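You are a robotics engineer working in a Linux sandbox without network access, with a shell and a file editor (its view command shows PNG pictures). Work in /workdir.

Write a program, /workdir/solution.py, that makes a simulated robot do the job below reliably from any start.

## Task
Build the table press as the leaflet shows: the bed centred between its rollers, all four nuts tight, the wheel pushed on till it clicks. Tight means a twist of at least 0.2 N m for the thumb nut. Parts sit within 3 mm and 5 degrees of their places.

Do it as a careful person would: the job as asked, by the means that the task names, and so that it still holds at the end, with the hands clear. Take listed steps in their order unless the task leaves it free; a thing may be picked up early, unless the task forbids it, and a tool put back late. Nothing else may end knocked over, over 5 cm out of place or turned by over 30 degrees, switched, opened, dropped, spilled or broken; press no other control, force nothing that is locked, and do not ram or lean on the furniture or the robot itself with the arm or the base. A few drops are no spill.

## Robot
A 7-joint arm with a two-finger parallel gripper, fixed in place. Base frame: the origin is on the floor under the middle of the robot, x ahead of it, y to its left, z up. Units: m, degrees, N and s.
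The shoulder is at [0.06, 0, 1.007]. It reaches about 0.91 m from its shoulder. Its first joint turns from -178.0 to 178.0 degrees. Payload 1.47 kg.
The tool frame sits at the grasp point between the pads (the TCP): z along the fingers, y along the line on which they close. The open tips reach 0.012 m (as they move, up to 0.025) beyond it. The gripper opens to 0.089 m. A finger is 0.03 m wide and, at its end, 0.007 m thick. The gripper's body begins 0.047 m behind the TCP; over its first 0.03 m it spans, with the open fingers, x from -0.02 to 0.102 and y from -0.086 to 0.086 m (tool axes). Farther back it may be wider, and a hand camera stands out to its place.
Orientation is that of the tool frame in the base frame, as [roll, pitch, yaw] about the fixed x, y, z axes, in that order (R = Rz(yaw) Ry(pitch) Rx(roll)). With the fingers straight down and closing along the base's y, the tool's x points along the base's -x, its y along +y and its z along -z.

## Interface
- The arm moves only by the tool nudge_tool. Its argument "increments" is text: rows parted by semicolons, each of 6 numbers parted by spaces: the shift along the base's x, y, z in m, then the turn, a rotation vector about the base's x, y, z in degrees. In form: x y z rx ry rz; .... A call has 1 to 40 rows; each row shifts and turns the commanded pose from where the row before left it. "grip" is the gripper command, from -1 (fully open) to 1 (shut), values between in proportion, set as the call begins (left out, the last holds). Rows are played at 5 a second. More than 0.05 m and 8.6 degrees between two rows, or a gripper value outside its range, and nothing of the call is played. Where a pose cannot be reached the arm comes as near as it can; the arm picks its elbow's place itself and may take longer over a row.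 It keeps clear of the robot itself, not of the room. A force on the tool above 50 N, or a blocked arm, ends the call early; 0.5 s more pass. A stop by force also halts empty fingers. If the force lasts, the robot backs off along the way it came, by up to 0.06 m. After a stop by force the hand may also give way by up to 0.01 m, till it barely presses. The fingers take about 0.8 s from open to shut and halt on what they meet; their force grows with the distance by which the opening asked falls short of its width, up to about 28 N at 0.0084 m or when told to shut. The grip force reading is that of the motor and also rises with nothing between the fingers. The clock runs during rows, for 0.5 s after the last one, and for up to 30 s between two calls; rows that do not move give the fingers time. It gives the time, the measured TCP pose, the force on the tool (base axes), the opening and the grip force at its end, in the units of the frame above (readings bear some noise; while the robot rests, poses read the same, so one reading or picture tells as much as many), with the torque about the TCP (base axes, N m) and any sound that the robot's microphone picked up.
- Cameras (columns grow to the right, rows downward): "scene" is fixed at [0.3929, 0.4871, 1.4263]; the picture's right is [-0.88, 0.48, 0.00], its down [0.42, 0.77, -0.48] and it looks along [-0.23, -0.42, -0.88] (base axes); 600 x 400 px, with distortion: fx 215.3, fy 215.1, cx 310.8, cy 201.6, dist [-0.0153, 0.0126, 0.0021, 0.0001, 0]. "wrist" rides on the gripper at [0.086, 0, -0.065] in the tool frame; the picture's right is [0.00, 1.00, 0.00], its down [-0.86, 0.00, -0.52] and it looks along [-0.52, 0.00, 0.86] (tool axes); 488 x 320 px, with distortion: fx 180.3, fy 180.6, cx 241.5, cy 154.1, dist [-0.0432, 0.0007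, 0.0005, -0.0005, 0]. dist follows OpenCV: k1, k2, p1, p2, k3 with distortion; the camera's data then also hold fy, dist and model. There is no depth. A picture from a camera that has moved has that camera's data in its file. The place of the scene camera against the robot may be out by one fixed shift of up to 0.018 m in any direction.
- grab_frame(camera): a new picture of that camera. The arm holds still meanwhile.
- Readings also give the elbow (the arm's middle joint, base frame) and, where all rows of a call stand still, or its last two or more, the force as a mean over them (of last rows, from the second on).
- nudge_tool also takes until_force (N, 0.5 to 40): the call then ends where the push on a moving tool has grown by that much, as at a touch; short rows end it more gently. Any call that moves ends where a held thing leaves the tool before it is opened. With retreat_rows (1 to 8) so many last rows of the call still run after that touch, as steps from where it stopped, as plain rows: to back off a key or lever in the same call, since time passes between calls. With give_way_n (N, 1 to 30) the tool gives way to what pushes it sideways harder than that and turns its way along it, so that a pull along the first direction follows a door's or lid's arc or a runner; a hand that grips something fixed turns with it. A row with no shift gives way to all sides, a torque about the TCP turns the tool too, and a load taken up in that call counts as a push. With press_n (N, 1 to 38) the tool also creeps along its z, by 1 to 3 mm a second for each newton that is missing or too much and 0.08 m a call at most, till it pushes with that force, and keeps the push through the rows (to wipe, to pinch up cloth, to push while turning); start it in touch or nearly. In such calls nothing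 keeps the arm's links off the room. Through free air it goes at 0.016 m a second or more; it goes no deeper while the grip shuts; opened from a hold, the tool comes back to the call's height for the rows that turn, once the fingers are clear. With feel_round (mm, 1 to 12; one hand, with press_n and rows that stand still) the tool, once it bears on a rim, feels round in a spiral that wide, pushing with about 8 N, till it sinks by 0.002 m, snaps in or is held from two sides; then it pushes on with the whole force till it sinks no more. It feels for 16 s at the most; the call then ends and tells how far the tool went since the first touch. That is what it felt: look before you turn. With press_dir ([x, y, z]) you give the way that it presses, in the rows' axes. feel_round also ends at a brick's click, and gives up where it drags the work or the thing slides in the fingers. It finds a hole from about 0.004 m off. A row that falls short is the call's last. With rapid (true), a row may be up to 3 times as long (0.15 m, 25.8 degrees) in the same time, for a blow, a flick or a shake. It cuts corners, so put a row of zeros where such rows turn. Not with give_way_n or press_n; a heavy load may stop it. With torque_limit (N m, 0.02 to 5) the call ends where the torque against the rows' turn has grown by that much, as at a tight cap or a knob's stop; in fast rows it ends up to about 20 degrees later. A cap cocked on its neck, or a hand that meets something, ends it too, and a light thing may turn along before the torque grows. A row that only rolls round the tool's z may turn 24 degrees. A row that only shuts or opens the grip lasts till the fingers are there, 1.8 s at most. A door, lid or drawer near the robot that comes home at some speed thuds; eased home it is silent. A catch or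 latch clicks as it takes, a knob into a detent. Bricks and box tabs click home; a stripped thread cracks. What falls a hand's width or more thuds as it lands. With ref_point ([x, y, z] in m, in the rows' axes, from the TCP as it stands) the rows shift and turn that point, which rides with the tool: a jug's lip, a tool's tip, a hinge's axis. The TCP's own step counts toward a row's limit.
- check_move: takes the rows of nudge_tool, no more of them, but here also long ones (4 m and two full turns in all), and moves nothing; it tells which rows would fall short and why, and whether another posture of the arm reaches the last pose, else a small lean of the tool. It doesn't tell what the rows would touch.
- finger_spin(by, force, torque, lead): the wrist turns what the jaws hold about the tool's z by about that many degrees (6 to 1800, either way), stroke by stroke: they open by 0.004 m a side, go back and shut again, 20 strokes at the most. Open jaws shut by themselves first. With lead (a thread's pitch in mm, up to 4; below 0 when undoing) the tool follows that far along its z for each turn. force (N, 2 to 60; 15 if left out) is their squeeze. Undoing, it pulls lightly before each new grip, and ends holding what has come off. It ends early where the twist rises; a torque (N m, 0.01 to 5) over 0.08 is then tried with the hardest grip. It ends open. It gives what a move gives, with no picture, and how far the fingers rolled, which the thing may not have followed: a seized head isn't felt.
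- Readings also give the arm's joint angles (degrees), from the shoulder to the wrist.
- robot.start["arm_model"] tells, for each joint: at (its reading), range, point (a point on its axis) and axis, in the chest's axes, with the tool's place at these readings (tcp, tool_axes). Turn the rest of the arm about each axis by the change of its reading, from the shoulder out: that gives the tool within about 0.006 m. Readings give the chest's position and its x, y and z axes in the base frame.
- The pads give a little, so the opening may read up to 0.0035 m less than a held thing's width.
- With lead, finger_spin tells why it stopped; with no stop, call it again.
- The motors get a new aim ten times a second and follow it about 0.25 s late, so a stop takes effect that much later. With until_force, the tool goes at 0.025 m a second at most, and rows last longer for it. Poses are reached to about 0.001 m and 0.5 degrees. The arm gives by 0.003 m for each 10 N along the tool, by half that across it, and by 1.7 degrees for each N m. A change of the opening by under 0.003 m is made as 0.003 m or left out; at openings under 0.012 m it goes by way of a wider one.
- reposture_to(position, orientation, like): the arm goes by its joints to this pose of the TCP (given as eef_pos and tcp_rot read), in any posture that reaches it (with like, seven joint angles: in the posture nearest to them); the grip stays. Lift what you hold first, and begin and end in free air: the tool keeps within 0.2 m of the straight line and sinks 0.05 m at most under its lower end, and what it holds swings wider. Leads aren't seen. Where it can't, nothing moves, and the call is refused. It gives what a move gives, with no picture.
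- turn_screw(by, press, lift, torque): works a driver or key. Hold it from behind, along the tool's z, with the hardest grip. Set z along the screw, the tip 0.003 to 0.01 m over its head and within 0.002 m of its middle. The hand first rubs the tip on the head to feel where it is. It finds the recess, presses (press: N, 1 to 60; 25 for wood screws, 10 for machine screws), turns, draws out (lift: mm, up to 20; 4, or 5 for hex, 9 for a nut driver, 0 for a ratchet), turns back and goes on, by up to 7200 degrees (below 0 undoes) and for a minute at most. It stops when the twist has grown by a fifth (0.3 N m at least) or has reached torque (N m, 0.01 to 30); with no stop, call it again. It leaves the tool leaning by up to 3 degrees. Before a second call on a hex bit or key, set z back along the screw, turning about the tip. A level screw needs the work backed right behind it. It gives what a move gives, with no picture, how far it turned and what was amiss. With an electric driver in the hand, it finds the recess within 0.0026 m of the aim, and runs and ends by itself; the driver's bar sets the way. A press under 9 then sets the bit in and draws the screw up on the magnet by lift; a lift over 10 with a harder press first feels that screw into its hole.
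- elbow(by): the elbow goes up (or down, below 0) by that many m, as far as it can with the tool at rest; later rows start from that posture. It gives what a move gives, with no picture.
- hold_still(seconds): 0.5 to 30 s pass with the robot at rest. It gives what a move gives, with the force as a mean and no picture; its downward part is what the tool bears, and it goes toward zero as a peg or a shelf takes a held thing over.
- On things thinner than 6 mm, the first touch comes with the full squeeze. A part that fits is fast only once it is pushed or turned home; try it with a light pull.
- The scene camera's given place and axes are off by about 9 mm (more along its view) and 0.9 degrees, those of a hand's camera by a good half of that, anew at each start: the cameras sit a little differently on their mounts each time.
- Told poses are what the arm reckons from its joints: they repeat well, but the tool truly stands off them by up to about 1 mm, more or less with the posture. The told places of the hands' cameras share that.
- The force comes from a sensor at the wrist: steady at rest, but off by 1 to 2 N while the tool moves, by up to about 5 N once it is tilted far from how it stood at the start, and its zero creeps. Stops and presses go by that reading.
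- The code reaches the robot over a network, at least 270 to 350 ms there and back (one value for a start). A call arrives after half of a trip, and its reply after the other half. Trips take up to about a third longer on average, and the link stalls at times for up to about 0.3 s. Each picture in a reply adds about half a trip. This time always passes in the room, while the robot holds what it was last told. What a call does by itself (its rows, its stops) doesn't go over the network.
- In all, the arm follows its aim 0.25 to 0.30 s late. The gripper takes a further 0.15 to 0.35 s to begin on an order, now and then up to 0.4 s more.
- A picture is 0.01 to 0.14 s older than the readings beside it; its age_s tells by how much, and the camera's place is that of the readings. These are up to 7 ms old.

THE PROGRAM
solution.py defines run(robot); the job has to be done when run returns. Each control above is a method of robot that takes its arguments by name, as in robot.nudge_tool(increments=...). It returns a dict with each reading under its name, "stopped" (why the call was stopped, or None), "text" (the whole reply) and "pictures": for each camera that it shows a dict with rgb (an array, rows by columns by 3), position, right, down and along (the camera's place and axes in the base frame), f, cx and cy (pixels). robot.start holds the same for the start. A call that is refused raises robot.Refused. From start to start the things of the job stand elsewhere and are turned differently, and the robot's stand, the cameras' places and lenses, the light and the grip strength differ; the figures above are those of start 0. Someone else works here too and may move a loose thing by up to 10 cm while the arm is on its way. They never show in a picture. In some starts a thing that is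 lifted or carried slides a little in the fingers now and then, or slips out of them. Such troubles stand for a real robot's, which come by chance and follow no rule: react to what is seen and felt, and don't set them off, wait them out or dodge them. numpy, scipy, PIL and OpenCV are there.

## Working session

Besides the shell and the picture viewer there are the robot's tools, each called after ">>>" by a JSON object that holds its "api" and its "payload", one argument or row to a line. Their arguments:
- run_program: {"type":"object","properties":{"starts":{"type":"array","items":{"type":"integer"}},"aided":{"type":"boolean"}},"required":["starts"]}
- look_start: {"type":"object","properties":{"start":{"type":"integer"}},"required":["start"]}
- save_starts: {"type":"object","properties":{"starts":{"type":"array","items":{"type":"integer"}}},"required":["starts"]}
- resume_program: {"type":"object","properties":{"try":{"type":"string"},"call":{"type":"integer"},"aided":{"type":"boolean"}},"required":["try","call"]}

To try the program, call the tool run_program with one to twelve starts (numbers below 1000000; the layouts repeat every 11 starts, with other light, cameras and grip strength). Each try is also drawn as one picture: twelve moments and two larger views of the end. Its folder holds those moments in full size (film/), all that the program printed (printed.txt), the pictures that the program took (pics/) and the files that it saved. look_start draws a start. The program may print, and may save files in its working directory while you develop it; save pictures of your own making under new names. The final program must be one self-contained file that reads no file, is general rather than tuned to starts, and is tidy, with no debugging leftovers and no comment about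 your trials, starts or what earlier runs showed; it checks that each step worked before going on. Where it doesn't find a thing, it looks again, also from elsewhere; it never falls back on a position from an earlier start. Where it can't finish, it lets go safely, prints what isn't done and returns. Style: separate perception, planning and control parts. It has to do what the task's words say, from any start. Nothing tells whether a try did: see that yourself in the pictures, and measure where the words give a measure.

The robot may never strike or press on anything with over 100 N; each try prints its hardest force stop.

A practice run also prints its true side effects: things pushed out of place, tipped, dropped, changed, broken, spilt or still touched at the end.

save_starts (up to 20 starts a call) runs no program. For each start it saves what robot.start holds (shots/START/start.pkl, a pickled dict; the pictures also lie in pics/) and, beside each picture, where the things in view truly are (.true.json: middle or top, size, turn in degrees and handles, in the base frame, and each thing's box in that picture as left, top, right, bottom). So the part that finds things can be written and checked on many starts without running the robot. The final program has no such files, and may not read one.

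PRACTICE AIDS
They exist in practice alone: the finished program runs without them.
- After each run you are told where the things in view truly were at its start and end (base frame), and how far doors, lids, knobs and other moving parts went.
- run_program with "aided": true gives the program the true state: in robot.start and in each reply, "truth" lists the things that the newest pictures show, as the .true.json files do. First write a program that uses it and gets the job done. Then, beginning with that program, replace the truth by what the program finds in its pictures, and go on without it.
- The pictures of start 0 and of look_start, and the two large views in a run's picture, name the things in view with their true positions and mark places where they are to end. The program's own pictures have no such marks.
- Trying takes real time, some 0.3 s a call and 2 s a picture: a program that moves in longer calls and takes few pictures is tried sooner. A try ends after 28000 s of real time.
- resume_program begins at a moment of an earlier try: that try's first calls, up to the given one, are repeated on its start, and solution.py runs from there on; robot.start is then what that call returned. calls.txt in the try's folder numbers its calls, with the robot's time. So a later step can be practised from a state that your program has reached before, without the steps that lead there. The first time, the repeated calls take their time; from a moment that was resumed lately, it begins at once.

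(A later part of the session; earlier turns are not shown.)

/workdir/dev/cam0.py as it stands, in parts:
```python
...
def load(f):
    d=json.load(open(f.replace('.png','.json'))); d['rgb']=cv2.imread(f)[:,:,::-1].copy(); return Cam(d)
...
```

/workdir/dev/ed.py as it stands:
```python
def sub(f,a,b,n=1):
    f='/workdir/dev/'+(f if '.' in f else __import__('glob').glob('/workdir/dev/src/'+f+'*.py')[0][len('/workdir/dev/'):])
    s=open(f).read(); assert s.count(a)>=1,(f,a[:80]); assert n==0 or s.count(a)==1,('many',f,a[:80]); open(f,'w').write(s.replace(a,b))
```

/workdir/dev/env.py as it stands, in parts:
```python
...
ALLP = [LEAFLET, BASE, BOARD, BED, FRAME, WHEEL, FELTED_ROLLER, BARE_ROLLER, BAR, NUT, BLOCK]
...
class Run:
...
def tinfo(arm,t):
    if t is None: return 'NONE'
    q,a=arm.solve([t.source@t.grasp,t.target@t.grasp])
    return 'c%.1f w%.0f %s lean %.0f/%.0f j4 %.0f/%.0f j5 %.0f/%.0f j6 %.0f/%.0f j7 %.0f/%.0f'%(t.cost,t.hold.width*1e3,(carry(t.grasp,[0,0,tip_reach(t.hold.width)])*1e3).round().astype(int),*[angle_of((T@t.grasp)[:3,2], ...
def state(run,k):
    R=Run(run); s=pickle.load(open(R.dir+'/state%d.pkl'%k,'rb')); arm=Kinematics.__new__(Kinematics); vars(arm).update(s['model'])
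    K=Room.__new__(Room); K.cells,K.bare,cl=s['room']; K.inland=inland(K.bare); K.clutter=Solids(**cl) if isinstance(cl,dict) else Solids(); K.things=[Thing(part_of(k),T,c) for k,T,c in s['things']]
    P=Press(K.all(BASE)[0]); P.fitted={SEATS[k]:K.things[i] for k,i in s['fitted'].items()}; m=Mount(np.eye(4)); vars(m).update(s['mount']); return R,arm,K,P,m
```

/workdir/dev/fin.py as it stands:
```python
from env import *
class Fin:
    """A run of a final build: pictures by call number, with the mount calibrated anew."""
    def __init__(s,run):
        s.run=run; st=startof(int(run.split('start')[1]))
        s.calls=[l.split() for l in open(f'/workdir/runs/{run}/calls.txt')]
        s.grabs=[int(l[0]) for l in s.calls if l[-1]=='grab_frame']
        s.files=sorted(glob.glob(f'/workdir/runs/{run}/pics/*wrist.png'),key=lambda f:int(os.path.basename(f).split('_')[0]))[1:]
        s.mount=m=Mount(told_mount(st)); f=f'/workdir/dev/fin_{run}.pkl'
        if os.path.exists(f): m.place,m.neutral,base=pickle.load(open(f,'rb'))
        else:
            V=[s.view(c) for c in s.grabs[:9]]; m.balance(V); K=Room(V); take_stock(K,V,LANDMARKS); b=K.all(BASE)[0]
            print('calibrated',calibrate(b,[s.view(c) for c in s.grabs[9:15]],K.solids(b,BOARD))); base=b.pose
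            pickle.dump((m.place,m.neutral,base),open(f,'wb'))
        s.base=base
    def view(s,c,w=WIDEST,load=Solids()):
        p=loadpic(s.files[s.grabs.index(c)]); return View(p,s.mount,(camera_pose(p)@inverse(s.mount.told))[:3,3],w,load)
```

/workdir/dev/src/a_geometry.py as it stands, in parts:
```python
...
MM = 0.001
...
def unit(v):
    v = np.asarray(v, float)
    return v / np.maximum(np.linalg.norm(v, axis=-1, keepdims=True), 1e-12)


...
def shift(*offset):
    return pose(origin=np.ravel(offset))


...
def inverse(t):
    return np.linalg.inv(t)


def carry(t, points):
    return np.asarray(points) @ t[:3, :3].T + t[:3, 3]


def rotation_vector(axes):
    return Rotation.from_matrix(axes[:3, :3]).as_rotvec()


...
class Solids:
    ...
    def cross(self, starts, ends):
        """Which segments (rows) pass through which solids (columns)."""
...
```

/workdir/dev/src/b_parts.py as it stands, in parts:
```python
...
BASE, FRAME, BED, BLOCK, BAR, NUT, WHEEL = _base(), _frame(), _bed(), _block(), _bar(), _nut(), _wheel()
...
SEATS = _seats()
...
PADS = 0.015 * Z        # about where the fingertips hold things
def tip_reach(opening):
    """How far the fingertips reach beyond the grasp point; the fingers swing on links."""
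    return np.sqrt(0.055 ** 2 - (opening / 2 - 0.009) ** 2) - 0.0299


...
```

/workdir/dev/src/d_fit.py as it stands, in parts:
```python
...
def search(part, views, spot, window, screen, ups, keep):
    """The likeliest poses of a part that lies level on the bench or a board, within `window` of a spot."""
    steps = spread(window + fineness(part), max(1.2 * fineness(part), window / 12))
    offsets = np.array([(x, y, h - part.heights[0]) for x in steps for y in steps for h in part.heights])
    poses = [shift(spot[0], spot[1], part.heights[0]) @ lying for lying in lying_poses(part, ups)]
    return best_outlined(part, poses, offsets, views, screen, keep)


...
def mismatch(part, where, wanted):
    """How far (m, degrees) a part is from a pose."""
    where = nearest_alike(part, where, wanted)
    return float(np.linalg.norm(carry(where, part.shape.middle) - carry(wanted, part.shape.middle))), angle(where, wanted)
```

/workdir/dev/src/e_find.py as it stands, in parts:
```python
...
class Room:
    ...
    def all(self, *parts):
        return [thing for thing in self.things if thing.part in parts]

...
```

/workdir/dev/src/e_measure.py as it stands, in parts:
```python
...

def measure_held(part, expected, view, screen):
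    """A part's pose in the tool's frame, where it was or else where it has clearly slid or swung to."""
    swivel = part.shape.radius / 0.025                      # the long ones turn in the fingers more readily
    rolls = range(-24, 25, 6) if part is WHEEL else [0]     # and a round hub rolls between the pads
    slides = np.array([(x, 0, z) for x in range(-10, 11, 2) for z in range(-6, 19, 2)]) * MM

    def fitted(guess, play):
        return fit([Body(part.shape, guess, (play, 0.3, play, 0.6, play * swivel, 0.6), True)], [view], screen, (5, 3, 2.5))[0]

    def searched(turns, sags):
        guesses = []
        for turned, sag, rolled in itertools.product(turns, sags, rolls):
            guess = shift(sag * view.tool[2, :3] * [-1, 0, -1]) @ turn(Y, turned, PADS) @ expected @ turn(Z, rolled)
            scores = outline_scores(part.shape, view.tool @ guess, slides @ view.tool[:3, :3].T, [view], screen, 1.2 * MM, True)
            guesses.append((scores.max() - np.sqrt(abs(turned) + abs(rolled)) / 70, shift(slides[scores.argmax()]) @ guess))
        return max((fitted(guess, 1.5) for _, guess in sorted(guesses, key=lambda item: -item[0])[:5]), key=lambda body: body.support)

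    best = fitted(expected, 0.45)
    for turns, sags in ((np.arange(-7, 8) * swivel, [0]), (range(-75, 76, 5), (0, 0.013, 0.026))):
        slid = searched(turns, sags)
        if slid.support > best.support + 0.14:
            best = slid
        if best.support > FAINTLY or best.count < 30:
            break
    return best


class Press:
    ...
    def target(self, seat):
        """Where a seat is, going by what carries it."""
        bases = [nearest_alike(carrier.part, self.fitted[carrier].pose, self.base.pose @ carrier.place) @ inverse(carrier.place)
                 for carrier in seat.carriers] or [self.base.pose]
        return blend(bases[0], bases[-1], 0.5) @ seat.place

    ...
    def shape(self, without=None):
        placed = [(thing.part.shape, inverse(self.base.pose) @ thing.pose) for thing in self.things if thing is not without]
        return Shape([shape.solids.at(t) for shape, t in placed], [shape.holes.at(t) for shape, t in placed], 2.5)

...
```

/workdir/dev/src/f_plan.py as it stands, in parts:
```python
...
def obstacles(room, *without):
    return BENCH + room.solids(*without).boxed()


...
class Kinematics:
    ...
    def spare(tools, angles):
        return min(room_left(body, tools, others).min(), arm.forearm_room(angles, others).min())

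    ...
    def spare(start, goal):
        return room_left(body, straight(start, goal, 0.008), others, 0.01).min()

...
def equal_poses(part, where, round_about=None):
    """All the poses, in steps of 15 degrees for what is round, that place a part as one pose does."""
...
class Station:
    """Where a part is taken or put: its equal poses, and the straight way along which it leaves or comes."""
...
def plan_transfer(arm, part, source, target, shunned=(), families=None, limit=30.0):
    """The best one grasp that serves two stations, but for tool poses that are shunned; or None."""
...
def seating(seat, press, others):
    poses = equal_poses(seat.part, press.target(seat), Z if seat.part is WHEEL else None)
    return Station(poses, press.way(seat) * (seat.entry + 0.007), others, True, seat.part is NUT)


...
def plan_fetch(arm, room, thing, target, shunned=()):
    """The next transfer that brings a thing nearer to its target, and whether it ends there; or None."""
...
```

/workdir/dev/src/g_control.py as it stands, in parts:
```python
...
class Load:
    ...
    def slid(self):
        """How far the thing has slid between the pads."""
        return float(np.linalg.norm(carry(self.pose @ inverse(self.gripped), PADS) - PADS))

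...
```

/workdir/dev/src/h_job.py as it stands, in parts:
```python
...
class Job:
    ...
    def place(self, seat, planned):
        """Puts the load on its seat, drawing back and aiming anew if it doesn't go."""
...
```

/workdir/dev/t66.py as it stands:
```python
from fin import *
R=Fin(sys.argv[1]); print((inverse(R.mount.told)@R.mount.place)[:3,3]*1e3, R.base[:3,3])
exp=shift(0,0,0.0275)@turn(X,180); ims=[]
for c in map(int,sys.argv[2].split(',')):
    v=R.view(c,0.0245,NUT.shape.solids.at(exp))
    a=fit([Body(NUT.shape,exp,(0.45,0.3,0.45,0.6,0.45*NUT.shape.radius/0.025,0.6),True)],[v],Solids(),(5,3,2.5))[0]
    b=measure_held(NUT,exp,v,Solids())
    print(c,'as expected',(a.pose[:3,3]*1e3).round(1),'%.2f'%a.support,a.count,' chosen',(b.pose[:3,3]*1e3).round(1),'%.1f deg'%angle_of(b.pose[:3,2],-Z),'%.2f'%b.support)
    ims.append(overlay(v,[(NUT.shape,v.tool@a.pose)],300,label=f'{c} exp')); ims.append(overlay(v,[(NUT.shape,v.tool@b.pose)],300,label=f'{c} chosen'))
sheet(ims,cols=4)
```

View /workdir/pics/a.png

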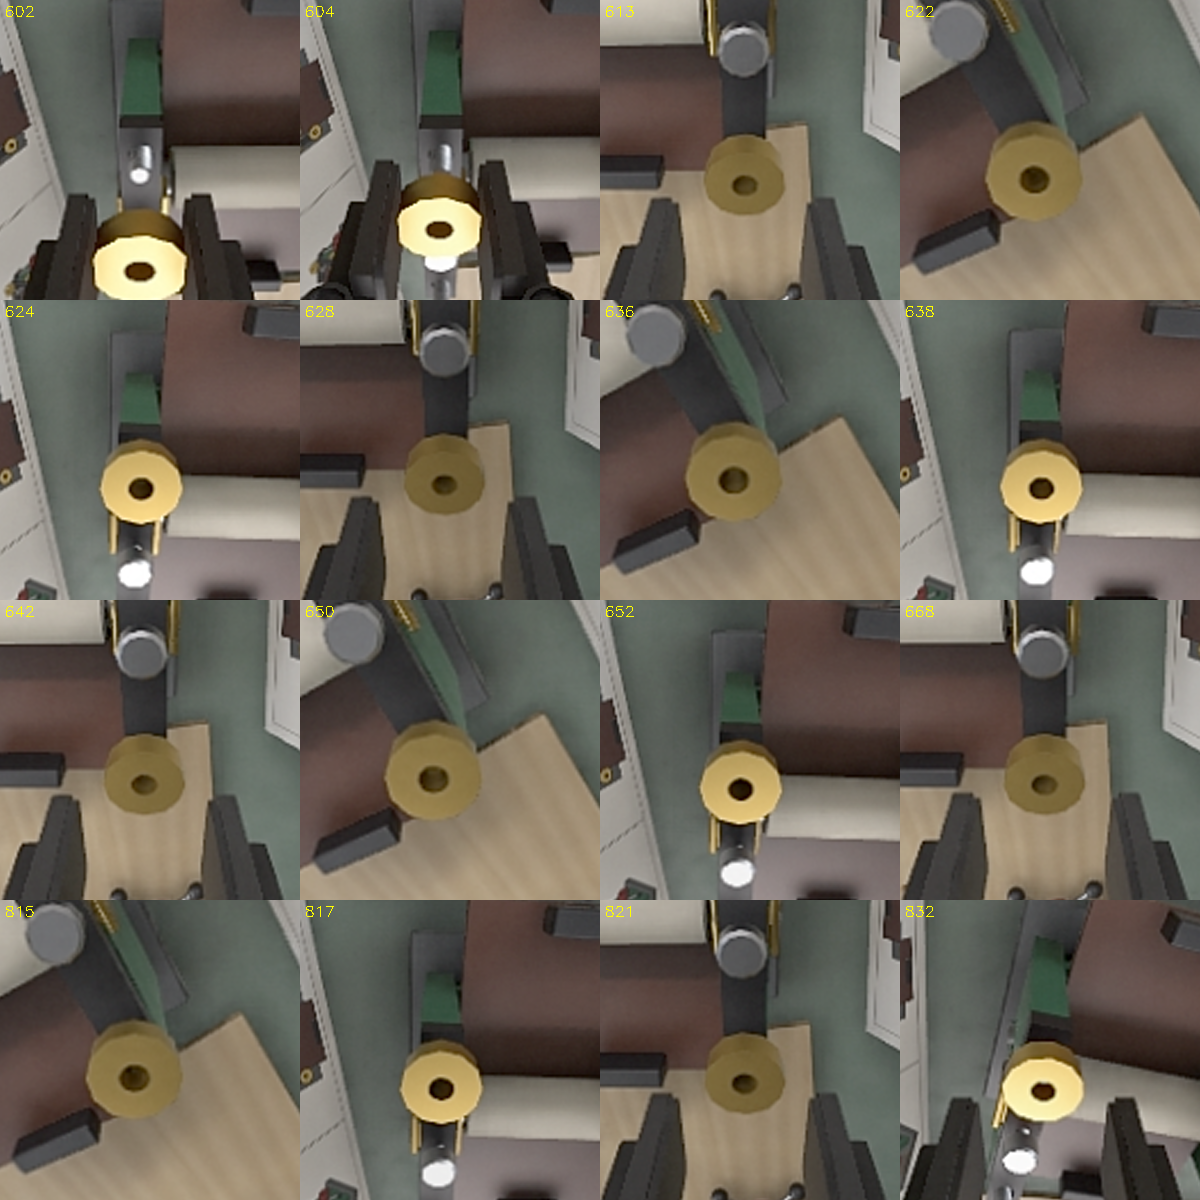

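```bash
cd /workdir/dev; sed -n 215,450p src/f_plan.py
```

```text
def survey_poses(arm, mount, round_number):
    """Tool poses from which the camera sweeps the bench; later rounds look from elsewhere."""
    rings = [[(0.45, 27, range(10, 90, 25)), (0.62, 36, range(92, 0, -22))],
             [(0.52, 36, range(-25, 120, 24)), (0.66, 30, range(103, -20, -22))],
             [(0.45, 27, range(-110, 140, 30)), (0.62, 36, range(125, -120, -30))]][round_number]
    poses = []
    for radius, lean, bearings in rings:
        for bearing in bearings:
            outward = turn(Z, bearing)[:3, 0]
            tool = tool_facing(outward, lean)
            eye = arm.shoulder * [1, 1, 0] + radius * outward + (BENCH_HEIGHT + 0.37) * Z
            poses.append(shift(eye - carry(tool, mount.place[:3, 3])) @ tool)
    return poses


def viewpoints(arm, mount, point, span, body, others, count, avoid=()):
    """Tool poses from which the camera sees a point from well-spread sides."""
    outward, tools = arm.outward(point), []
    for lean, sway, roll, farther in itertools.product((-20, 0, 20, 40, 55), (-25, 0, 25), range(-120, 121, 30), (0, 0.03, 0.06, 0.11)):
        tool = tool_facing(outward, lean, sway, roll)
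        tools.append((shift(point - carry(tool @ mount.place, [0, -0.1 * span, span + farther])) @ tool, farther))
    tools, farther = (np.array(column) for column in zip(*tools))
    angles, awkward = arm.solve(tools)
    eyes = (tools @ mount.place)[:, :3, 3]
    sights = unit(eyes - point)
    cost = awkward + 14 * farther + 3 * np.maximum(0.6 - sights[:, 2], 0)
    good = np.flatnonzero(awkward < UNREACHABLE)
    good = good[room_left(body, tools[good], others) > 0.022]
    good = good[arm.forearm_room(angles[good], others) > 0.022]
    hidden = others.cross(point + 0.02 * sights[good], eyes[good])[:, ~others.grown(3 * MM).cross(point[None], point + 1e-7)[0]]
    cost[good] += 3 * hidden.any(1)
    chosen, taken = [], [unit(eye - point) for eye in avoid]
    while len(chosen) < min(count, len(good)):
        apart = np.degrees(np.arccos(np.clip(sights[good] @ np.reshape(taken, (-1, 3)).T, -1, 1))).min(1, initial=50)
        preference = 0 if taken else 0.3 * np.abs(np.abs(angles[good, 6]) - 60) / 60
        chosen.append(good[(cost[good] + preference + 4 * (1 - apart / 50) ** 2).argmin()])
        taken.append(sights[chosen[-1]])
    return [tools[k] for k in sorted(chosen, key=lambda k: angles[k, 6])]


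# ---- grasps ----

ASIDE = np.r_[-48:-15:6, -12:13:3, 18:49:6] * MM        # places of the pads' middle beside that of a patch
BITES = np.r_[4:13:1.5, 15:34:4] * MM                   # and depths of their tips


@dataclass(eq=False)
class GraspFamily:
    """Grasps that differ only in where the pads lie: the tool's poses in the part's frame, and their merits."""
    hold: Hold
    tools: np.ndarray
    shallow: np.ndarray         # a cost for a short bite
    lever: np.ndarray           # from the middle of the contact to the middle of the part
    span: np.ndarray            # of the contact

    def shallowest(self):
        """The grasp in the middle of the family, with the shortest bite."""
        axes = self.tools[0, :3, :3]
        places = self.tools[:, :3, 3] @ axes
        return pose(axes, axes @ [*places[:, :2].mean(0), places[:, 2].min()])


def opened(width, gap=4 * MM):
    return round(min(width + 2 * gap, WIDEST), 4)


def going_in(tools):
    """Poses along the hand's straight way in to each of some grasps."""
    return np.array([tools @ shift(0, 0, -back) for back in (0, 0.012, 0.03, BACK_OFF)])


@functools.lru_cache(None)
def grasp_families(part):
    families, own = [], part.shape.solids.boxed()
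    for hold, side, slant in itertools.product(part.holds, SIDES, np.arange(0, 360, 7.5 if part in (WHEEL, BLOCK) else 15)):
        ahead = turn(hold.axis, slant)[:3, :3] @ (X if hold.axis[2] else -Z)
        axes = np.c_[np.cross(side * hold.axis, ahead), side * hold.axis, ahead]
        spots = np.vstack([centre + list(itertools.product(*(spread(h, 1.5 * MM) for h in half * (hold.axis < 1))))
                           for centre, half in zip(hold.patch.centre, hold.patch.half)]) @ axes
        across, level, deep = spots.T
        rows = []
        for x, bite in itertools.product(across.mean() + ASIDE, BITES):
            under = np.abs(across - x) < 14 * MM
            tip = deep[under].min(initial=1) + bite
            touched = spots[under & (deep < tip - 1 * MM)]
            if len(touched) >= 6:
                tool = pose(axes, axes @ [x, level.mean(), tip - tip_reach(hold.width)])
                aside = (touched[:, 0].mean() - x) / (12 * MM)
                rows.append((tool, hold.cost + (5 * MM / bite) ** 2 + 0.3 * aside ** 2,
                             part.shape.centroid - axes @ touched.mean(0), np.linalg.norm(touched.std(0))))
        tools, shallow, lever, span = (np.array(column) for column in zip(*rows))
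        fits = room_left(hand(opened(hold.width)), going_in(tools), own, 0.003).reshape(4, -1).min(0) > NEAR_MISS
        fits &= room_left(hand(opened(hold.width, 1 * MM)), tools, own, 0.003) > 0.5 * MM
        if fits.any():
            families.append(GraspFamily(hold, tools[fits], shallow[fits], lever[fits], span[fits]))
    return families


def equal_poses(part, where, round_about=None):
    """All the poses, in steps of 15 degrees for what is round, that place a part as one pose does."""
    axis = part.round_about if round_about is None else round_about
    if axis is None:
        return np.array([where @ t for t in part.alike])
    flips = [t for t in part.alike if angle_of(t[:3, :3] @ axis, axis) > 90] + [pose()]
    return np.array([where @ t @ turn(axis, a) for t in flips for a in range(0, 360, 15)])


@dataclass(eq=False)
class Station:
    """Where a part is taken or put: its equal poses, and the straight way along which it leaves or comes."""
    poses: np.ndarray
    way: np.ndarray
    others: Solids
    exact: bool = False         # no grasp in which the part may swivel
    spun: bool = False          # only grasps along the part's axis

    def __post_init__(self):
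        self.known, self.served = {}, {}

    def reachable(self, arm, families):
        """For each family of grasps, the poses that the arm can serve, as (awkwardness, index), best first."""
        new = [family for family in families if family not in self.served]
        if new:
            tools = self.poses[None] @ np.array([family.shallowest for family in new])[:, None]
            allowed = np.array([family.hold.exact or not self.exact for family in new])
            downward = np.nonzero((tools[..., 2, 2] < (-0.99 if self.spun else -0.3)) & allowed[:, None])
            awkward = np.full(tools.shape[:2], UNREACHABLE)
            if len(downward[0]):
                awkward[downward] = arm.solve(tools[downward])[1]
            for family, row in zip(new, awkward):
                self.served[family] = sorted((cost, k) for k, cost in enumerate(row) if cost < UNREACHABLE)
        return [self.served[family] for family in families]

    def costs(self, part, family, k):
        """What each grasp of a family costs at one of the poses, for lack of room and for the twist of the weight."""
        if (family, k) not in self.known:
            where, least = self.poses[k], NEAR_MISS if self.exact else GRAZING
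            tools = where @ family.tools
            spare = room_left(hand(opened(family.hold.width)), tools, self.others, 0.005)
            if self.spun:
                spare[np.linalg.norm(family.tools[:, :2, 3], axis=1) > 1 * MM] = least
            free = np.flatnonzero(spare > least)
            if len(free):
                poses = [*going_in(tools[free])[1:], *(shift(self.way * share) @ tools[free] for share in (0.3, 0.6, 1))]
                along = room_left(hand(opened(family.hold.width)), np.array(poses), self.others, 0.005).reshape(len(poses), -1)
                spare[free] = np.minimum(spare[free], along.min(0))
            lever = np.abs(np.cross(family.lever, where[2, :3]) @ family.tools[0, :3, 1])
            twisting = (0.15 + part.weight) * (lever + 4 * MM) / family.span
            cramped = 0.4 * (1 - spare / 0.005) ** 2 + np.where(spare < NEAR_MISS, 6 + 2 * (NEAR_MISS - spare) / MM, 0)
            self.known[family, k] = np.where(spare > least, twisting + cramped, UNREACHABLE)
        return self.known[family, k]

    def serves(self, arm, tools):
        """For each of some grasps, whether the arm can go in to it and along the way."""
        angles, awkward = arm.solve([tools, tools @ shift(0, 0, -BACK_OFF), shift(self.way) @ tools])
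        good = (awkward < UNREACHABLE) & (arm.forearm_room(angles, self.others) > 0.008)
        return good.reshape(3, -1).all(0) & (np.ptp(angles[:, 6].reshape(3, -1), axis=0) < 90)


@dataclass(eq=False)
class Transfer:
    """How a part is taken from one pose to another."""
    cost: float
    hold: Hold
    grasp: np.ndarray
    source: np.ndarray
    target: np.ndarray
    lift: np.ndarray


def plan_transfer(arm, part, source, target, shunned=(), families=None, limit=30.0):
    """The best one grasp that serves two stations, but for tool poses that are shunned; or None."""
    def is_shunned(take):
        return any(angle(take, tool) < 10 and distance(take, tool) < 0.01 for tool in shunned)

    families = grasp_families(part) if families is None else families
    options = [(take + put, family, i, j)
               for family, takes, puts in zip(families, source.reachable(arm, families), target.reachable(arm, families))
               for (take, i), (put, j) in itertools.product(takes, puts)]
    best = None
    for awkward, family, i, j in sorted(options, key=lambda option: option[0]):
        if awkward > limit - 0.3:
            break
        costs = awkward + family.shallow + source.costs(part, family, i)
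        if costs.min() < limit:
            costs = costs + target.costs(part, family, j)
        cheap = [k for k in np.argsort(costs)[:24] if costs[k] < limit and not is_shunned(source.poses[i] @ family.tools[k])]
        if cheap:
            served = source.serves(arm, source.poses[i] @ family.tools[cheap]) & target.serves(arm, target.poses[j] @ family.tools[cheap])
            if served.any():
                k = cheap[served.argmax()]
                best, limit = Transfer(costs[k], family.hold, family.tools[k], source.poses[i], target.poses[j], source.way), costs[k]
    return best


def taking(part, where, others):
    """The station of a loose part, which is lifted till it is clear of what is round it."""
    rises = np.r_[0.03, 0.02, 0.01, 0.04:0.135:0.01]
    clear = room_left(part.shape.solids, [shift(rise * Z) @ where for rise in rises], others) > 0.5 * MM
    return Station(equal_poses(part, where), rises[clear.argmax()] * Z, others)


def seating(seat, press, others):
    poses = equal_poses(seat.part, press.target(seat), Z if seat.part is WHEEL else None)
    return Station(poses, press.way(seat) * (seat.entry + 0.007), others, True, seat.part is NUT)


def staging_spots(arm, room, thing):
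    """A few bare places on the bench within easy reach, the best first."""
    cells = room.cells.reshape(-1, 2)
    taken = room.solids(thing).grown(4 * MM).contain(at_height(cells, 4 * MM))
    free = room.bare & ~taken.reshape(room.bare.shape)
    margin = cv2.distanceTransform(free.astype(np.uint8), cv2.DIST_L2, 5).ravel() * CELL
    reach = np.linalg.norm(cells - arm.shoulder[:2], axis=1)
    merit = np.minimum(margin, thing.part.shape.radius + 0.045) - 0.25 * np.maximum(np.abs(reach - 0.5) - 0.08, 0)
    merit -= 0.3 * np.maximum(thing.part.shape.radius + 0.06 - room.inland.ravel(), 0)
    merit[margin < 0.7 * thing.part.shape.radius + 6 * MM] = -1
    spots = []
    while len(spots) < 3 and merit.max() > -1:
        spots.append(cells[merit.argmax()])
        merit[np.linalg.norm(cells - spots[-1], axis=1) < 0.12] = -1
    return spots


def plan_staging(arm, room, thing, target, shunned=()):
    """The first of two or three transfers by which a part reaches its target over a bare place, and their cost."""
    part, others = thing.part, obstacles(room, thing)
    source, best = taking(part, thing.pose, others), (None, UNREACHABLE)

    def stations(spot, ups):
        poses = [shift(*spot, BENCH_HEIGHT) @ lying for lying in lying_poses(part, ups)[::4]]
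        spare = room_left(part.shape.solids, np.array(poses), room.solids(thing))
        return [taking(part, where, others) for where, gap in zip(poses, spare) if gap > 5 * MM]

    def cheapest(start, middles, onward, avoid=()):
```

```bash
cd /workdir/dev
python3 - <<'EOF'
from ed import sub
sub('f_', """            if self.spun:
                spare[np.linalg.norm(family.tools[:, :2, 3], axis=1) > 1 * MM] = least
""", """            if self.spun:
                tips = (family.tools @ shift(0, 0, tip_reach(family.hold.width)))[:, :3, 3]
                spare[(np.linalg.norm(tips[:, :2], axis=1) > 1 * MM) | (tips[:, 2] < 2 * MM)] = least
""")
sub('f_', "spun: bool = False          # only grasps along the part's axis", "spun: bool = False          # only grasps along the part's axis, with the fingertips above its underside")
sub('e_m', '''def measure_held(part, expected, view, screen):''', '''def at_likeliest_depth(part, seen, expected, view):
    """One view hardly tells how far off a small thing is. Along that line of sight, it has most likely slid towards the fingertips."""
    sight = carry(seen, part.shape.middle) - view.mount.place[:3, 3]
    size_errors = np.linspace(-3, 3, 121)       # pixels
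    shifts = np.outer(size_errors, sight * [1, 0, 1]) * np.linalg.norm(sight) / (view.focal[0] * part.shape.radius)
    across, _, along = (carry(seen @ inverse(expected), PADS) - PADS + shifts).T / MM
    costs = size_errors ** 2 + np.minimum(across ** 2, 12) + np.minimum(along ** 2, np.where(along > 0, 4, 12))
    return shift(shifts[costs.argmin()]) @ seen


def measure_held(part, expected, view, screen):''')
sub('e_m', """        if slid.support > best.support + 0.14:
            best = slid
""", """        if slid.support > best.support + 0.14:
            where = at_likeliest_depth(part, slid.pose, expected, view)
            off, turned = mismatch(part, where, best.pose)
            slid.pose = where if off + np.radians(turned) * part.shape.radius > 1.5 * MM else best.pose
            best = slid
""")
EOF
python3 t66.py 034_start57 519,523,525,617,620,622,743,745
cat > t68.py <<'EOF'
from env import *
import re
from multiprocessing import Pool
def job(name):
    R=Run(name); out=[]
    for l in open(R.dir+'/log.txt'):
        if ' held ' in l and 'SLID' in l:
            i=int(re.search(r'v(\d+)',l).group(1)); m=R.meta[i]
            if not m['load']: continue
            part=ALLP[m['load'][0]]; v=R.view(i); e=m['load'][1]
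            old=[inverse(v.tool)@ev[2][0][1] for ev in R.events if ev[0]=='held' and ev[1]==[i]][0]
            new=at_likeliest_depth(part,old,e,v)
            f=lambda T:((carry(T@inverse(e),PADS)-PADS)*1e3)[[0,2]].round(1)
            out.append(f'{name} {part.name[-6:]} v{i} old {f(old)} turn {np.degrees(rotation_vector(old@inverse(e))[1]):.1f} new {f(new)}')
    return out
names=[d.split('/')[3] for d in sorted(glob.glob('/workdir/runs/0[23]*/views.pkl'))]
for o in Pool(4).map(job,[n for n in names if n>='022']): 
    for l in o: print(l)
EOF
python3 t68.py
```

```text
[ -0.6395  -2.4871 -11.1752] [0.5171 0.4256 0.74  ]
519 as expected [-0.1 -0.1 27.5] 0.63 65  chosen [-0.1 -0.1 27.5] 0.1 deg 0.63
523 as expected [ 0.1  0.  27.8] 0.53 65  chosen [ 0.1  0.  27.8] 0.0 deg 0.72
525 as expected [ 0.3 -0.  27.9] 0.51 65  chosen [ 0.3 -0.  27.9] 0.0 deg 0.51
617 as expected [-0.  -0.1 27.6] 0.66 65  chosen [-0.  -0.1 27.6] 0.1 deg 0.66
620 as expected [ 0.2 -0.  27.9] 0.55 65  chosen [ 0.2 -0.  27.9] 0.1 deg 0.77
622 as expected [ 0.3 -0.1 28. ] 0.58 65  chosen [ 0.3 -0.1 28. ] 0.1 deg 0.58
743 as expected [-0.7 -0.1 26.9] 0.56 65  chosen [-0.7 -0.1 26.9] 0.1 deg 0.77
745 as expected [-0.7 -0.1 27. ] 0.56 65  chosen [-0.7 -0.1 27. ] 0.0 deg 0.72
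022_start23  frame v70 old [1.7 2.7] turn -2.7 new [1.1 3.6]
022_start25  frame v31 old [-1.3  4.6] turn 0.5 new [-0.5  3.7]
022_start28 roller v40 old [-0.6 -1.1] turn 1.0 new [-0.7 -1. ]
022_start28 roller v59 old [0.1 4.3] turn 0.3 new [0.1 4.3]
023_start1 mb nut v498 old [-4.2  7.4] turn 3.8 new [-0.2  3.3]
023_start1 mb nut v504 old [-3.8  4.1] turn -0.1 new [0.1 0.5]
023_start24 roller v57 old [ 0.2 -1.6] turn 1.7 new [-0.3 -1.2]
023_start3  frame v38 old [1.3 2.8] turn 2.1 new [0.9 3.3]
023_start3  frame v46 old [0.2 4.1] turn -1.7 new [0.1 4.2]
023_start7  frame v22 old [0.4 6.8] turn -0.1 new [0.2 7. ]
024_start2  frame v47 old [-12.   16.7] turn -0.6 new [-12.   16.7]
024_start2  wheel v405 old [-0.6 -2.1] turn 10.4 new [-1.  -1.7]
024_start22  frame v53 old [11.5 14.3] turn -18.8 new [11.5 14.3]
024_start22  block v156 old [ 1.1 -1.5] turn 1.2 new [-0.1 -0.3]
024_start23  frame v47 old [ 7.2 20.9] turn -4.6 new [ 7.2 20.9]
024_start23 mb nut v331 old [-5.9  5.7] turn 2.3 new [-0.   0.2]
024_start25  frame v30 old [0.7 6.2] turn -2.4 new [0.3 6.7]
024_start25 roller v131 old [0.8 3.9] turn 0.4 new [0.6 4.1]
024_start28  frame v22 old [-0.8 22.6] turn -0.8 new [-0.3 22. ]
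025_start12  wheel v139 old [ 2.  -2.1] turn -12.4 new [ 0.7 -1. ]
025_start15  wheel v207 old [-13.7   9.5] turn -2.1 new [-13.7   9.5]
025_start16  frame v30 old [ 1.5 17.3] turn -0.2 new [ 0.7 18.3]
025_start16  block v82 old [0.8 5.8] turn -1.9 new [0.1 6.5]
025_start17 mb nut v117 old [-1.9  2.3] turn 0.2 new [0.  0.4]
025_start17 mb nut v125 old [-3.3  2.1] turn 0.0 new [-0.7 -0.4]
025_start17 mb nut v135 old [-1.9  2.3] turn 0.4 new [0.1 0.4]
025_start17 mb nut v165 old [-1.7  2.2] turn 1.4 new [0.1 0.4]
026_start26  frame v20 old [0.1 4.7] turn -0.2 new [0.1 4.7]
026_start26 bed v47 old [-0.4  6.9] turn -0.0 new [-0.3  6.8]
026_start33  frame v20 old [1.  4.1] turn -0.4 new [0.7 4.6]
026_start35  block v72 old [ 1.2 -1.5] turn 4.3 new [-0.  -0.3]
026_start35  wheel v197 old [-3.1  1.8] turn 3.6 new [-1.3  0.4]
030_start0  block v126 old [ 2.2 -4.3] turn 5.5 new [-0.7 -1.2]
030_start1  block v127 old [-7.1  5.8] turn 4.7 new [-1.  -0.6]
030_start1  block v189 old [-8.8  8.1] turn 3.5 new [-0.7 -0.1]
030_start3  block v419 old [-10.3  19. ] turn -5.6 new [-0.6  8.7]
030_start3 mb nut v668 old [-3.4  3.8] turn 1.9 new [0.2 0.5]
030_start4  block v103 old [-2.1  2.1] turn 1.2 new [-0.3 -0. ]
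030_start7  frame v65 old [1.7 4.6] turn -1.9 new [1.  5.8]
030_start8  block v146 old [-9.5 -5.2] turn 1.8 new [-14.7  -0.3]
033_start29  frame v20 old [12.3 15.5] turn -12.6 new [12.3 15.5]
033_start29  frame v34 old [-1.2  5.7] turn 0.9 new [-0.5  4.9]
```

```bash
cd /workdir/dev; grep -B12 -A22 "held v207" ../runs/025_start15/log.txt | cut -c1-210; echo; grep -B8 -A12 "held v47" ../runs/024_start2/log.txt | cut -c1-210
```

```text
[755] recognise star wheel True v203,204,205 score 0.48 at [735.21 172.83 763.99] up [0. 0. 1.] moved [-0.65  0.81 -0.71] 
[755] plan star wheel final cost 4.8 w28 tip [  0. -11.  17.] lean 52/46 0.8s
[756]   . nudge 1 {'grip': 0.19} t3069 [723.6 186.5 835. ] F [0.3 0.3 0.1] M [-0.03  0.07 -0.03] w35.5 j3 -6 j7 59 mean force: [0.31, 0.3, 0.16]
[757]   . nudge 7 {} t3072 [724.  186.1 928.9] F [0.4 0.2 0.2] M [-0.02  0.07 -0.04] w35.5 j3 -6 j7 60 
[758]   . nudge 15 {} t3076 [701.5 208.3 932.3] F [0.1 1.  0.5] M [-0.03  0.08 -0.12] w35.5 j3 -32 j7 102 
[759]   . nudge 8 {'until_force': 12} t3082 [701.5 207.  810.3] F [0.2 1.  0.6] M [-0.02  0.1  -0.12] w35.5 j3 -31 j7 112 
[760] still_there v206 [ 0.32 -0.37 -0.16 -0.11 -0.05  0.25]
[761]   . nudge 3 {'until_force': 6} t3084 [712.8 196.1 797. ] F [0.  1.1 0.7] M [-0.02  0.1  -0.13] w35.5 j3 -31 j7 112 
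[762]   . nudge 16 {'until_force': 5} t3088 [728.5 180.4 779.5] F [0.1 1.2 0.6] M [-0.03  0.09 -0.14] w35.5 j3 -31 j7 111 
[763]   . nudge 1 {'grip': 1.0} t3090 [728.4 180.5 779.5] F [0.3 1.2 0.6] M [-0.02  0.09 -0.15] w28.2 j3 -31 j7 111 mean force: [0.16, 1.19, 0.6]
[764]   . nudge 4 {} t3092 [728.4 180.5 779.5] F [0.2 1.2 0.6] M [-0.02  0.08 -0.13] w28.2 j3 -31 j7 111 mean force: [0.24, 1.24, 0.61]
[765]   . nudge 9 {'until_force': 20} t3094 [729.2 180.4 809.8] F [ 0.1  1.1 -0.4] M [-0.03  0.08 -0.12] w28.2 j3 -31 j7 109 
[766] held v207 sup 0.60 n 145 SLID d [-13.79  -0.1    9.26] [ 0.46 -2.09 -0.35]
[766] carry 72
[767]   . nudge 40 {'until_force': 12} t3104 [552.1 138.2 846.5] F [ 0.6  0.1 -0.8] M [-0.03  0.09 -0.02] w28.2 j3 -12 j7 93 
[768]   . nudge 32 {'until_force': 12} t3115 [389.9 214.1 824.7] F [ 0.5  0.  -0.6] M [-0.05  0.11  0.04] w28.2 j3 -6 j7 86 mean force: [0.5, 0.04, -0.65]
[769] held v208 sup 0.66 n 142  d [-0.63 -0.34 -0.36] [ 0.34  0.37 -0.15]
[769] follow v208 True [-1.72  0.76 -0.3  -0.59 -0.53 -0.36] z 739.9
[769] refine side frame v208 sup 0.55 off [-0.26 -0.76  0.15] -> [-0.07 -0.57 -0.19] ang 0.5
[770]   . nudge 3 {'until_force': 4} t3117 [392.6 217.3 824.3] F [ 0.3 -0.2 -0.4] M [-0.05  0.09  0.01] w28.2 j3 -5 j7 86 
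[771] held v209 sup 0.69 n 139  d [-0.4   0.02  0.01] [ 0.49  0.08 -0.34]
[771] follow v209 True [-0.09 -0.13 -0.06 -0.03 -0.1  -0.03] z 739.8
[771] refine side frame v209 sup 0.59 off [-0.07 -0.57 -0.19] -> [ 0.11 -0.35 -0.4 ] ang 0.6
[772]   . nudge 3 {'until_force': 4} t3119 [395.3 219.2 825.4] F [ 0.4  0.1 -0.7] M [-0.05  0.09  0.02] w28.2 j3 -6 j7 88 
[773]   . nudge 4 {} t3121 [395.3 219.2 825.4] F [ 0.4  0.  -0.7] M [-0.04  0.1   0.03] w28.2 j3 -6 j7 88 mean force: [0.43, -0.03, -0.66]
[774]   . nudge 11 {'until_force': 3} t3124 [400.1 226.7 825.5] F [ 0.7  0.  -0.2] M [-0.06  0.08  0.01] w28.2 j3 -5 j7 89 
[775]   . nudge 4 {'until_force': 3} t3126 [402.9 232.  825.2] F [ 0.5  0.  -0.3] M [-0.05  0.08  0.01] w28.2 j3 -4 j7 89 
[776]   . nudge 8 {'until_force': 3} t3128 [405.  234.5 824.7] F [-0.4 -1.7 -0.4] M [0.09 0.   0.18] w28.2 j3 -4 j7 88 heard: snap | stopped in row 6: the force on the tool changed by as much as was asked; the 
[776] slid in True star wheel end off goal (base axes) [ 4.35  0.17 -0.59] ang 0.5
[777]   . nudge 4 {} t3130 [405.  234.5 824.7] F [-0.6 -1.4 -0.7] M [0.07 0.01 0.18] w28.2 j3 -4 j7 89 mean force: [-0.47, -1.47, -0.67]
[778]   . nudge 1 {'grip': 0.163} t3131 [404.9 234.8 825. ] F [0.5 0.  0.4] M [-0.03  0.09  0.03] w37.1 j3 -4 j7 89 mean force: [0.08, -0.46, -0.01]
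[779]   . nudge 11 {'until_force': 12} t3134 [406.5 199.2 859.8] F [0.3 0.1 0.3] M [-0.04  0.08  0.02] w37.1 j3 -8 j7 95 
[780]   . nudge 6 {} t3137 [407.  198.8 942.9] F [0.7 0.  0.2] M [-0.01  0.11  0.04] w37.1 j3 -7 j7 110 
[781]   . nudge 40 {} t3146 [401.4 242.9 922.3] F [0.2 0.3 0.1] M [-0.03  0.06 -0.02] w37.1 j3 -1 j7 -40 
[782]   . nudge 21 {} t3151 [414.2 266.5 929. ] F [0.2 0.5 0.1] M [-0.06  0.05 -0.04] w37.1 j3 2 j7 -90 

    if not self.play(tools[1:], **({'until_force': 12} if low else {})):
           ~~~~~~~~~^^^^^^^^^^^^^^^^^^^^^^^^^^^^^^^^^^^^^^^^^^^^^^^^^^^
  File "solution.py", line 2615, in play
    return _play(self, poses[k + 2:] or poses[-1:], **o)
                       ^^^^^^^^^^^^^^^^^^^^^^^^^^^
ValueError: The truth value of an array with more than one element is ambiguous. Use a.any() or a.all()

[154]   . nudge 12 {'until_force': 20} t535 [278.6 564.9 898.1] F [ 0.1 -0.2 -3. ] M [ 0.03 -0.04  0.  ] w16.0 j3 -18 j7 80 
[155] held v47 sup 0.53 n 179 SLID d [-12.08  -0.6   16.48] [ 0.97 -0.55 -0.14]
[155] carry 66
[156]   . nudge 40 {'until_force': 12} t545 [331.3 423.7 868.2] F [ 0.1  0.2 -2.8] M [-0.01 -0.02  0.01] w16.0 j3 -13 j7 6 
[157]   . nudge 26 {'until_force': 12} t552 [378.5 326.9 873.5] F [ 0.1  0.1 -3.1] M [ 0.03  0.   -0.01] w16.0 j3 -14 j7 -44 mean force: [0.16, -0.01, -3.0]
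[158]   . nudge 3 {'until_force': 5} t554 [378.5 327.2 857.2] F [ 0.  -0.1 -3. ] M [0.07 0.   0.  ] w16.0 j3 -13 j7 -45 
[159]   . nudge 35 {'until_force': 3} t558 [378.8 327.4 841.9] F [ 0.3 -0.5 -2.2] M [0.08 0.04 0.01] w16.0 j3 -13 j7 -46 stopped in row 18: the force on the tool changed by as much as was asked; the commanded p
[160]   . nudge 1 {'grip': 0.438} t560 [378.9 327.6 842. ] F [ 0.3 -0.3  0.3] M [0.06 0.03 0.01] w25.6 j3 -13 j7 -45 mean force: [0.29, -0.42, -0.27]
[161]   . nudge 11 {'until_force': 12} t563 [377.3 327.2 891.9] F [0.1 0.2 0.3] M [-0.02  0.01  0.  ] w25.6 j3 -12 j7 -44 
[162]   . nudge 11 {'until_force': 12} t566 [376.4 327.3 942.2] F [0.1 0.1 0. ] M [-0.01  0.01  0.  ] w25.6 j3 -12 j7 -43 
[163]   . nudge 10 {} t569 [512.5 450.1 955.7] F [-0.5  0.3  0.1] M [-0.05 -0.07  0.01] w25.6 j3 -9 j7 -61 
[164]   . nudge 1 {'grip': -1.0} t571 [512.6 450.2 955.5] F [-0.2 -0.1  0.3] M [ 0.03 -0.04  0.  ] w88.8 j3 -9 j7 -61 mean force: [-0.11, -0.07, 0.32]
[166]   . nudge 36 {} t580 [532.4 404.4 955.9] F [0.2 0.  0.4] M [0.02 0.02 0.  ] w88.8 j3 -36 j7 76 
[167] follow v48,49 True [-0.56 -0.03 -0.4  -0.17  0.07 -0.17] z 739.8
```

```bash
cd /workdir/dev; python3 - <<'EOF'
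from ed import sub
sub('e_m', '''    """One view hardly tells how far off a small thing is. Along that line of sight, it has most likely slid towards the fingertips."""
    sight = carry(seen, part.shape.middle) - view.mount.place[:3, 3]
''', '''    """One view hardly tells how far off a small thing is: on that line of sight, it has most likely stayed or slid straight down."""
    sight, down = carry(seen, part.shape.middle) - view.mount.place[:3, 3], unit(view.tool[2, :3] * [-1, 0, -1])
''')
sub('e_m', """    across, _, along = (carry(seen @ inverse(expected), PADS) - PADS + shifts).T / MM
    costs = size_errors ** 2 + np.minimum(across ** 2, 12) + np.minimum(along ** 2, np.where(along > 0, 4, 12))
""", """    aside, sunk = np.array([np.cross(Y, down), down]) @ (carry(seen @ inverse(expected), PADS) - PADS + shifts).T / MM
    costs = size_errors ** 2 + np.minimum(aside ** 2, 12) + np.minimum(sunk ** 2, np.where(sunk > 0, 6, 12))
""")
EOF
python3 t68.py;  python3 t66.py 034_start57 523,620,743,745; grep -n "^def unit" -A4 src/a_geometry.py
```

```text
022_start23  frame v70 old [1.7 2.7] turn -2.7 new [1.7 2.7]
022_start25  frame v31 old [-1.3  4.6] turn 0.5 new [-1.3  4.5]
022_start28 roller v40 old [-0.6 -1.1] turn 1.0 new [-0.7 -1. ]
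022_start28 roller v59 old [0.1 4.3] turn 0.3 new [0.1 4.3]
023_start1 mb nut v498 old [-4.2  7.4] turn 3.8 new [1.3 1.6]
023_start1 mb nut v504 old [-3.8  4.1] turn -0.1 new [0.1 0.5]
023_start24 roller v57 old [ 0.2 -1.6] turn 1.7 new [-0.3 -1.2]
023_start3  frame v38 old [1.3 2.8] turn 2.1 new [1.7 2.2]
023_start3  frame v46 old [0.2 4.1] turn -1.7 new [0.5 3.7]
023_start7  frame v22 old [0.4 6.8] turn -0.1 new [0.2 6.9]
024_start2  frame v47 old [-12.   16.7] turn -0.6 new [-12.   16.7]
024_start2  wheel v405 old [-0.6 -2.1] turn 10.4 new [-1.  -1.7]
024_start22  frame v53 old [11.5 14.3] turn -18.8 new [11.5 14.3]
024_start22  block v156 old [ 1.1 -1.5] turn 1.2 new [-0.1 -0.3]
024_start23  frame v47 old [ 7.2 20.9] turn -4.6 new [ 8.  19.2]
024_start23 mb nut v331 old [-5.9  5.7] turn 2.3 new [-0.   0.2]
024_start25  frame v30 old [0.7 6.2] turn -2.4 new [1.1 5.6]
024_start25 roller v131 old [0.8 3.9] turn 0.4 new [0.6 4.1]
024_start28  frame v22 old [-0.8 22.6] turn -0.8 new [-0.8 22.6]
025_start12  wheel v139 old [ 2.  -2.1] turn -12.4 new [ 0.7 -1. ]
025_start15  wheel v207 old [-13.7   9.5] turn -2.1 new [-14.    9.8]
025_start16  frame v30 old [ 1.5 17.3] turn -0.2 new [ 1.4 17.5]
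025_start16  block v82 old [0.8 5.8] turn -1.9 new [-0.   6.7]
025_start17 mb nut v117 old [-1.9  2.3] turn 0.2 new [0.  0.4]
025_start17 mb nut v125 old [-3.3  2.1] turn 0.0 new [-0.7 -0.4]
025_start17 mb nut v135 old [-1.9  2.3] turn 0.4 new [0.1 0.4]
025_start17 mb nut v165 old [-1.7  2.2] turn 1.4 new [0.1 0.4]
026_start26  frame v20 old [0.1 4.7] turn -0.2 new [0.1 4.8]
026_start26 bed v47 old [-0.4  6.9] turn -0.0 new [-0.3  6.8]
026_start33  frame v20 old [1.  4.1] turn -0.4 new [1.1 4. ]
026_start35  block v72 old [ 1.2 -1.5] turn 4.3 new [-0.  -0.3]
026_start35  wheel v197 old [-3.1  1.8] turn 3.6 new [-1.3  0.4]
030_start0  block v126 old [ 2.2 -4.3] turn 5.5 new [-0.7 -1.2]
030_start1  block v127 old [-7.1  5.8] turn 4.7 new [-1.  -0.6]
030_start1  block v189 old [-8.8  8.1] turn 3.5 new [-0.7 -0.1]
030_start3  block v419 old [-10.3  19. ] turn -5.6 new [0.2 7.8]
030_start3 mb nut v668 old [-3.4  3.8] turn 1.9 new [0.2 0.5]
030_start4  block v103 old [-2.1  2.1] turn 1.2 new [-0.3 -0. ]
030_start7  frame v65 old [1.7 4.6] turn -1.9 new [2.  3.9]
030_start8  block v146 old [-9.5 -5.2] turn 1.8 new [-14.5  -0.5]
033_start29  frame v20 old [12.3 15.5] turn -12.6 new [12.3 15.5]
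033_start29  frame v34 old [-1.2  5.7] turn 0.9 new [-1.4  5.9]
[ -0.6395  -2.4871 -11.1752] [0.5171 0.4256 0.74  ]
523 as expected [ 0.1  0.  27.8] 0.53 65  chosen [ 0.1  0.  27.8] 0.0 deg 0.72
620 as expected [ 0.2 -0.  27.9] 0.55 65  chosen [ 0.2 -0.  27.9] 0.1 deg 0.77
743 as expected [-0.7 -0.1 26.9] 0.56 65  chosen [-0.7 -0.1 26.9] 0.1 deg 0.77
745 as expected [-0.7 -0.1 27. ] 0.56 65  chosen [-0.7 -0.1 27. ] 0.0 deg 0.72
32:def unit(v):
33-    v = np.asarray(v, float)
34-    return v / np.maximum(np.linalg.norm(v, axis=-1, keepdims=True), 1e-12)
35-
36-
```

```bash
cd /workdir/dev; cat build.sh; python3 - <<'EOF'
from env import *
for run in ('026_start19','026_start20','026_start21','026_start33','025_start13','025_start17'):
    R,arm,K,P,m=state(run,9); print(run,pickle.load(open(R.dir+'/state9.pkl','rb'))['call'])
    for seat in SEATS[9:13]:
        nut=[t for t in K.all(NUT) if t not in P.things][0]
        tr,final=plan_fetch(arm,K,nut,seating(seat,P,obstacles(K,nut)))
        s1=tinfo(arm,tr)+str(final)
        nut.pose=shift(0,0,0.008)@P.target(seat); P.fitted[seat]=nut
        here=Station(equal_poses(NUT,nut.pose),0*Z,obstacles(K,nut),True,True)
        print('  ',s1[:40],'|',tinfo(arm,plan_transfer(arm,NUT,here,here)))
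        nut.pose=P.target(seat)
EOF
```

```text
#!/bin/bash
# build.sh [extra files]: concatenates the sources (and dev extras) into solution.py
cd /workdir/dev; cat src/*.py "$@" > /workdir/solution.py; python3 -m py_compile /workdir/solution.py && wc -l /workdir/solution.py
python3 - <<'P'
s = open('/workdir/solution.py').read()
s = s.replace("json.load(open('/workdir/dev/cfg.json'))", 'json.loads(%r)' % open('/workdir/dev/cfg.json').read().strip())
open('/workdir/solution.py', 'w').write(s)
P
026_start19 390
   c0.8 w26 [0 0 2] lean 3/0 j4 65/105 j5 - | c0.8 w26 [0 0 2] lean 0/0 j4 104/104 j5 -0/-0 j6 56/56 j7 -21/-21
   c0.9 w26 [0 0 4] lean 5/0 j4 86/105 j5 - | c0.8 w26 [0 0 2] lean 0/0 j4 105/105 j5 -0/-0 j6 56/56 j7 -12/-12
   c1.1 w26 [0 0 4] lean 5/0 j4 95/57 j5 -3 | c1.1 w26 [0 0 2] lean 0/0 j4 56/56 j5 -0/-0 j6 74/74 j7 70/70
   c1.2 w26 [0 0 4] lean 11/0 j4 78/58 j5 - | c1.0 w26 [0 0 2] lean 0/0 j4 58/58 j5 -0/-0 j6 73/73 j7 77/77
026_start20 390
   c0.9 w26 [0 0 4] lean 2/0 j4 76/115 j5 - | c0.8 w26 [0 0 2] lean 0/0 j4 115/115 j5 0/0 j6 53/53 j7 72/72
   c0.9 w26 [0 0 4] lean 2/0 j4 82/109 j5 1 | c0.8 w26 [0 0 2] lean 0/0 j4 109/109 j5 0/0 j6 54/54 j7 -99/-99
   c0.8 w26 [0 0 4] lean 1/0 j4 92/77 j5 1/ | c0.8 w26 [0 0 2] lean 0/0 j4 77/77 j5 0/0 j6 66/66 j7 70/70
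   c1.0 w26 [0 0 4] lean 7/0 j4 103/70 j5 7 | c0.8 w26 [0 0 2] lean 0/0 j4 69/69 j5 0/0 j6 69/69 j7 -88/-88
026_start21 422
   c0.8 w26 [0 0 4] lean 3/0 j4 79/100 j5 1 | c0.8 w26 [0 0 2] lean 0/0 j4 100/100 j5 -0/-0 j6 58/58 j7 46/46
   c0.9 w26 [0 0 4] lean 3/0 j4 107/120 j5  | c0.8 w26 [0 0 2] lean 0/0 j4 120/120 j5 -0/-0 j6 52/52 j7 44/44
   c0.8 w26 [0 0 4] lean 1/0 j4 98/105 j5 1 | c0.8 w26 [0 0 2] lean 0/0 j4 104/104 j5 -0/-0 j6 56/56 j7 60/60
   c1.0 w26 [0 0 4] lean 6/0 j4 93/125 j5 - | c0.8 w26 [0 0 2] lean 0/0 j4 124/124 j5 -0/-0 j6 51/51 j7 59/59
026_start33 402
   c0.9 w26 [0 0 4] lean 4/0 j4 116/87 j5 - | c0.8 w26 [0 0 2] lean 0/0 j4 86/86 j5 0/0 j6 62/62 j7 -19/-19
   c0.9 w26 [0 0 4] lean 3/0 j4 96/106 j5 - | c0.8 w26 [0 0 2] lean 0/0 j4 106/106 j5 0/0 j6 56/56 j7 -24/-24
   c0.8 w26 [0 0 4] lean 1/0 j4 98/105 j5 1 | c0.8 w26 [0 0 2] lean 0/0 j4 105/105 j5 0/0 j6 56/56 j7 -8/-8
   c0.9 w26 [0 0 4] lean 2/0 j4 109/123 j5  | c0.8 w26 [0 0 2] lean 0/0 j4 123/123 j5 0/0 j6 51/51 j7 -12/-12
025_start13 548
   c0.9 w26 [0 0 4] lean 4/0 j4 66/94 j5 0/ | c0.8 w26 [0 0 2] lean 0/0 j4 94/94 j5 0/0 j6 59/59 j7 -37/-37
   c0.9 w26 [0 0 4] lean 5/0 j4 72/64 j5 1/ | c0.9 w26 [0 0 2] lean 0/0 j4 63/63 j5 0/0 j6 71/71 j7 97/97
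   c0.9 w26 [0 0 4] lean 5/0 j4 92/96 j5 -0 | c0.8 w26 [0 0 2] lean 0/0 j4 95/95 j5 0/0 j6 59/59 j7 -50/-50
   c0.9 w26 [0 0 4] lean 5/0 j4 91/65 j5 -4 | c0.8 w26 [0 0 2] lean 0/0 j4 65/65 j5 0/0 j6 71/71 j7 86/86
025_start17 433
   c1.0 w26 [0 0 4] lean 6/0 j4 104/99 j5 - | c0.8 w26 [0 0 2] lean 0/0 j4 99/99 j5 -1/-1 j6 58/58 j7 11/11
   c1.0 w26 [0 0 4] lean 5/0 j4 107/113 j5  | c0.8 w26 [0 0 2] lean 0/0 j4 112/112 j5 -1/-1 j6 54/54 j7 4/4
   c0.9 w26 [0 0 4] lean 2/0 j4 114/122 j5  | c0.8 w26 [0 0 2] lean 0/0 j4 122/122 j5 -1/-1 j6 51/51 j7 22/22
   c0.9 w26 [0 0 4] lean 2/0 j4 121/135 j5  | c0.8 w26 [0 0 2] lean 0/0 j4 135/135 j5 -1/-1 j6 49/49 j7 15/15
```

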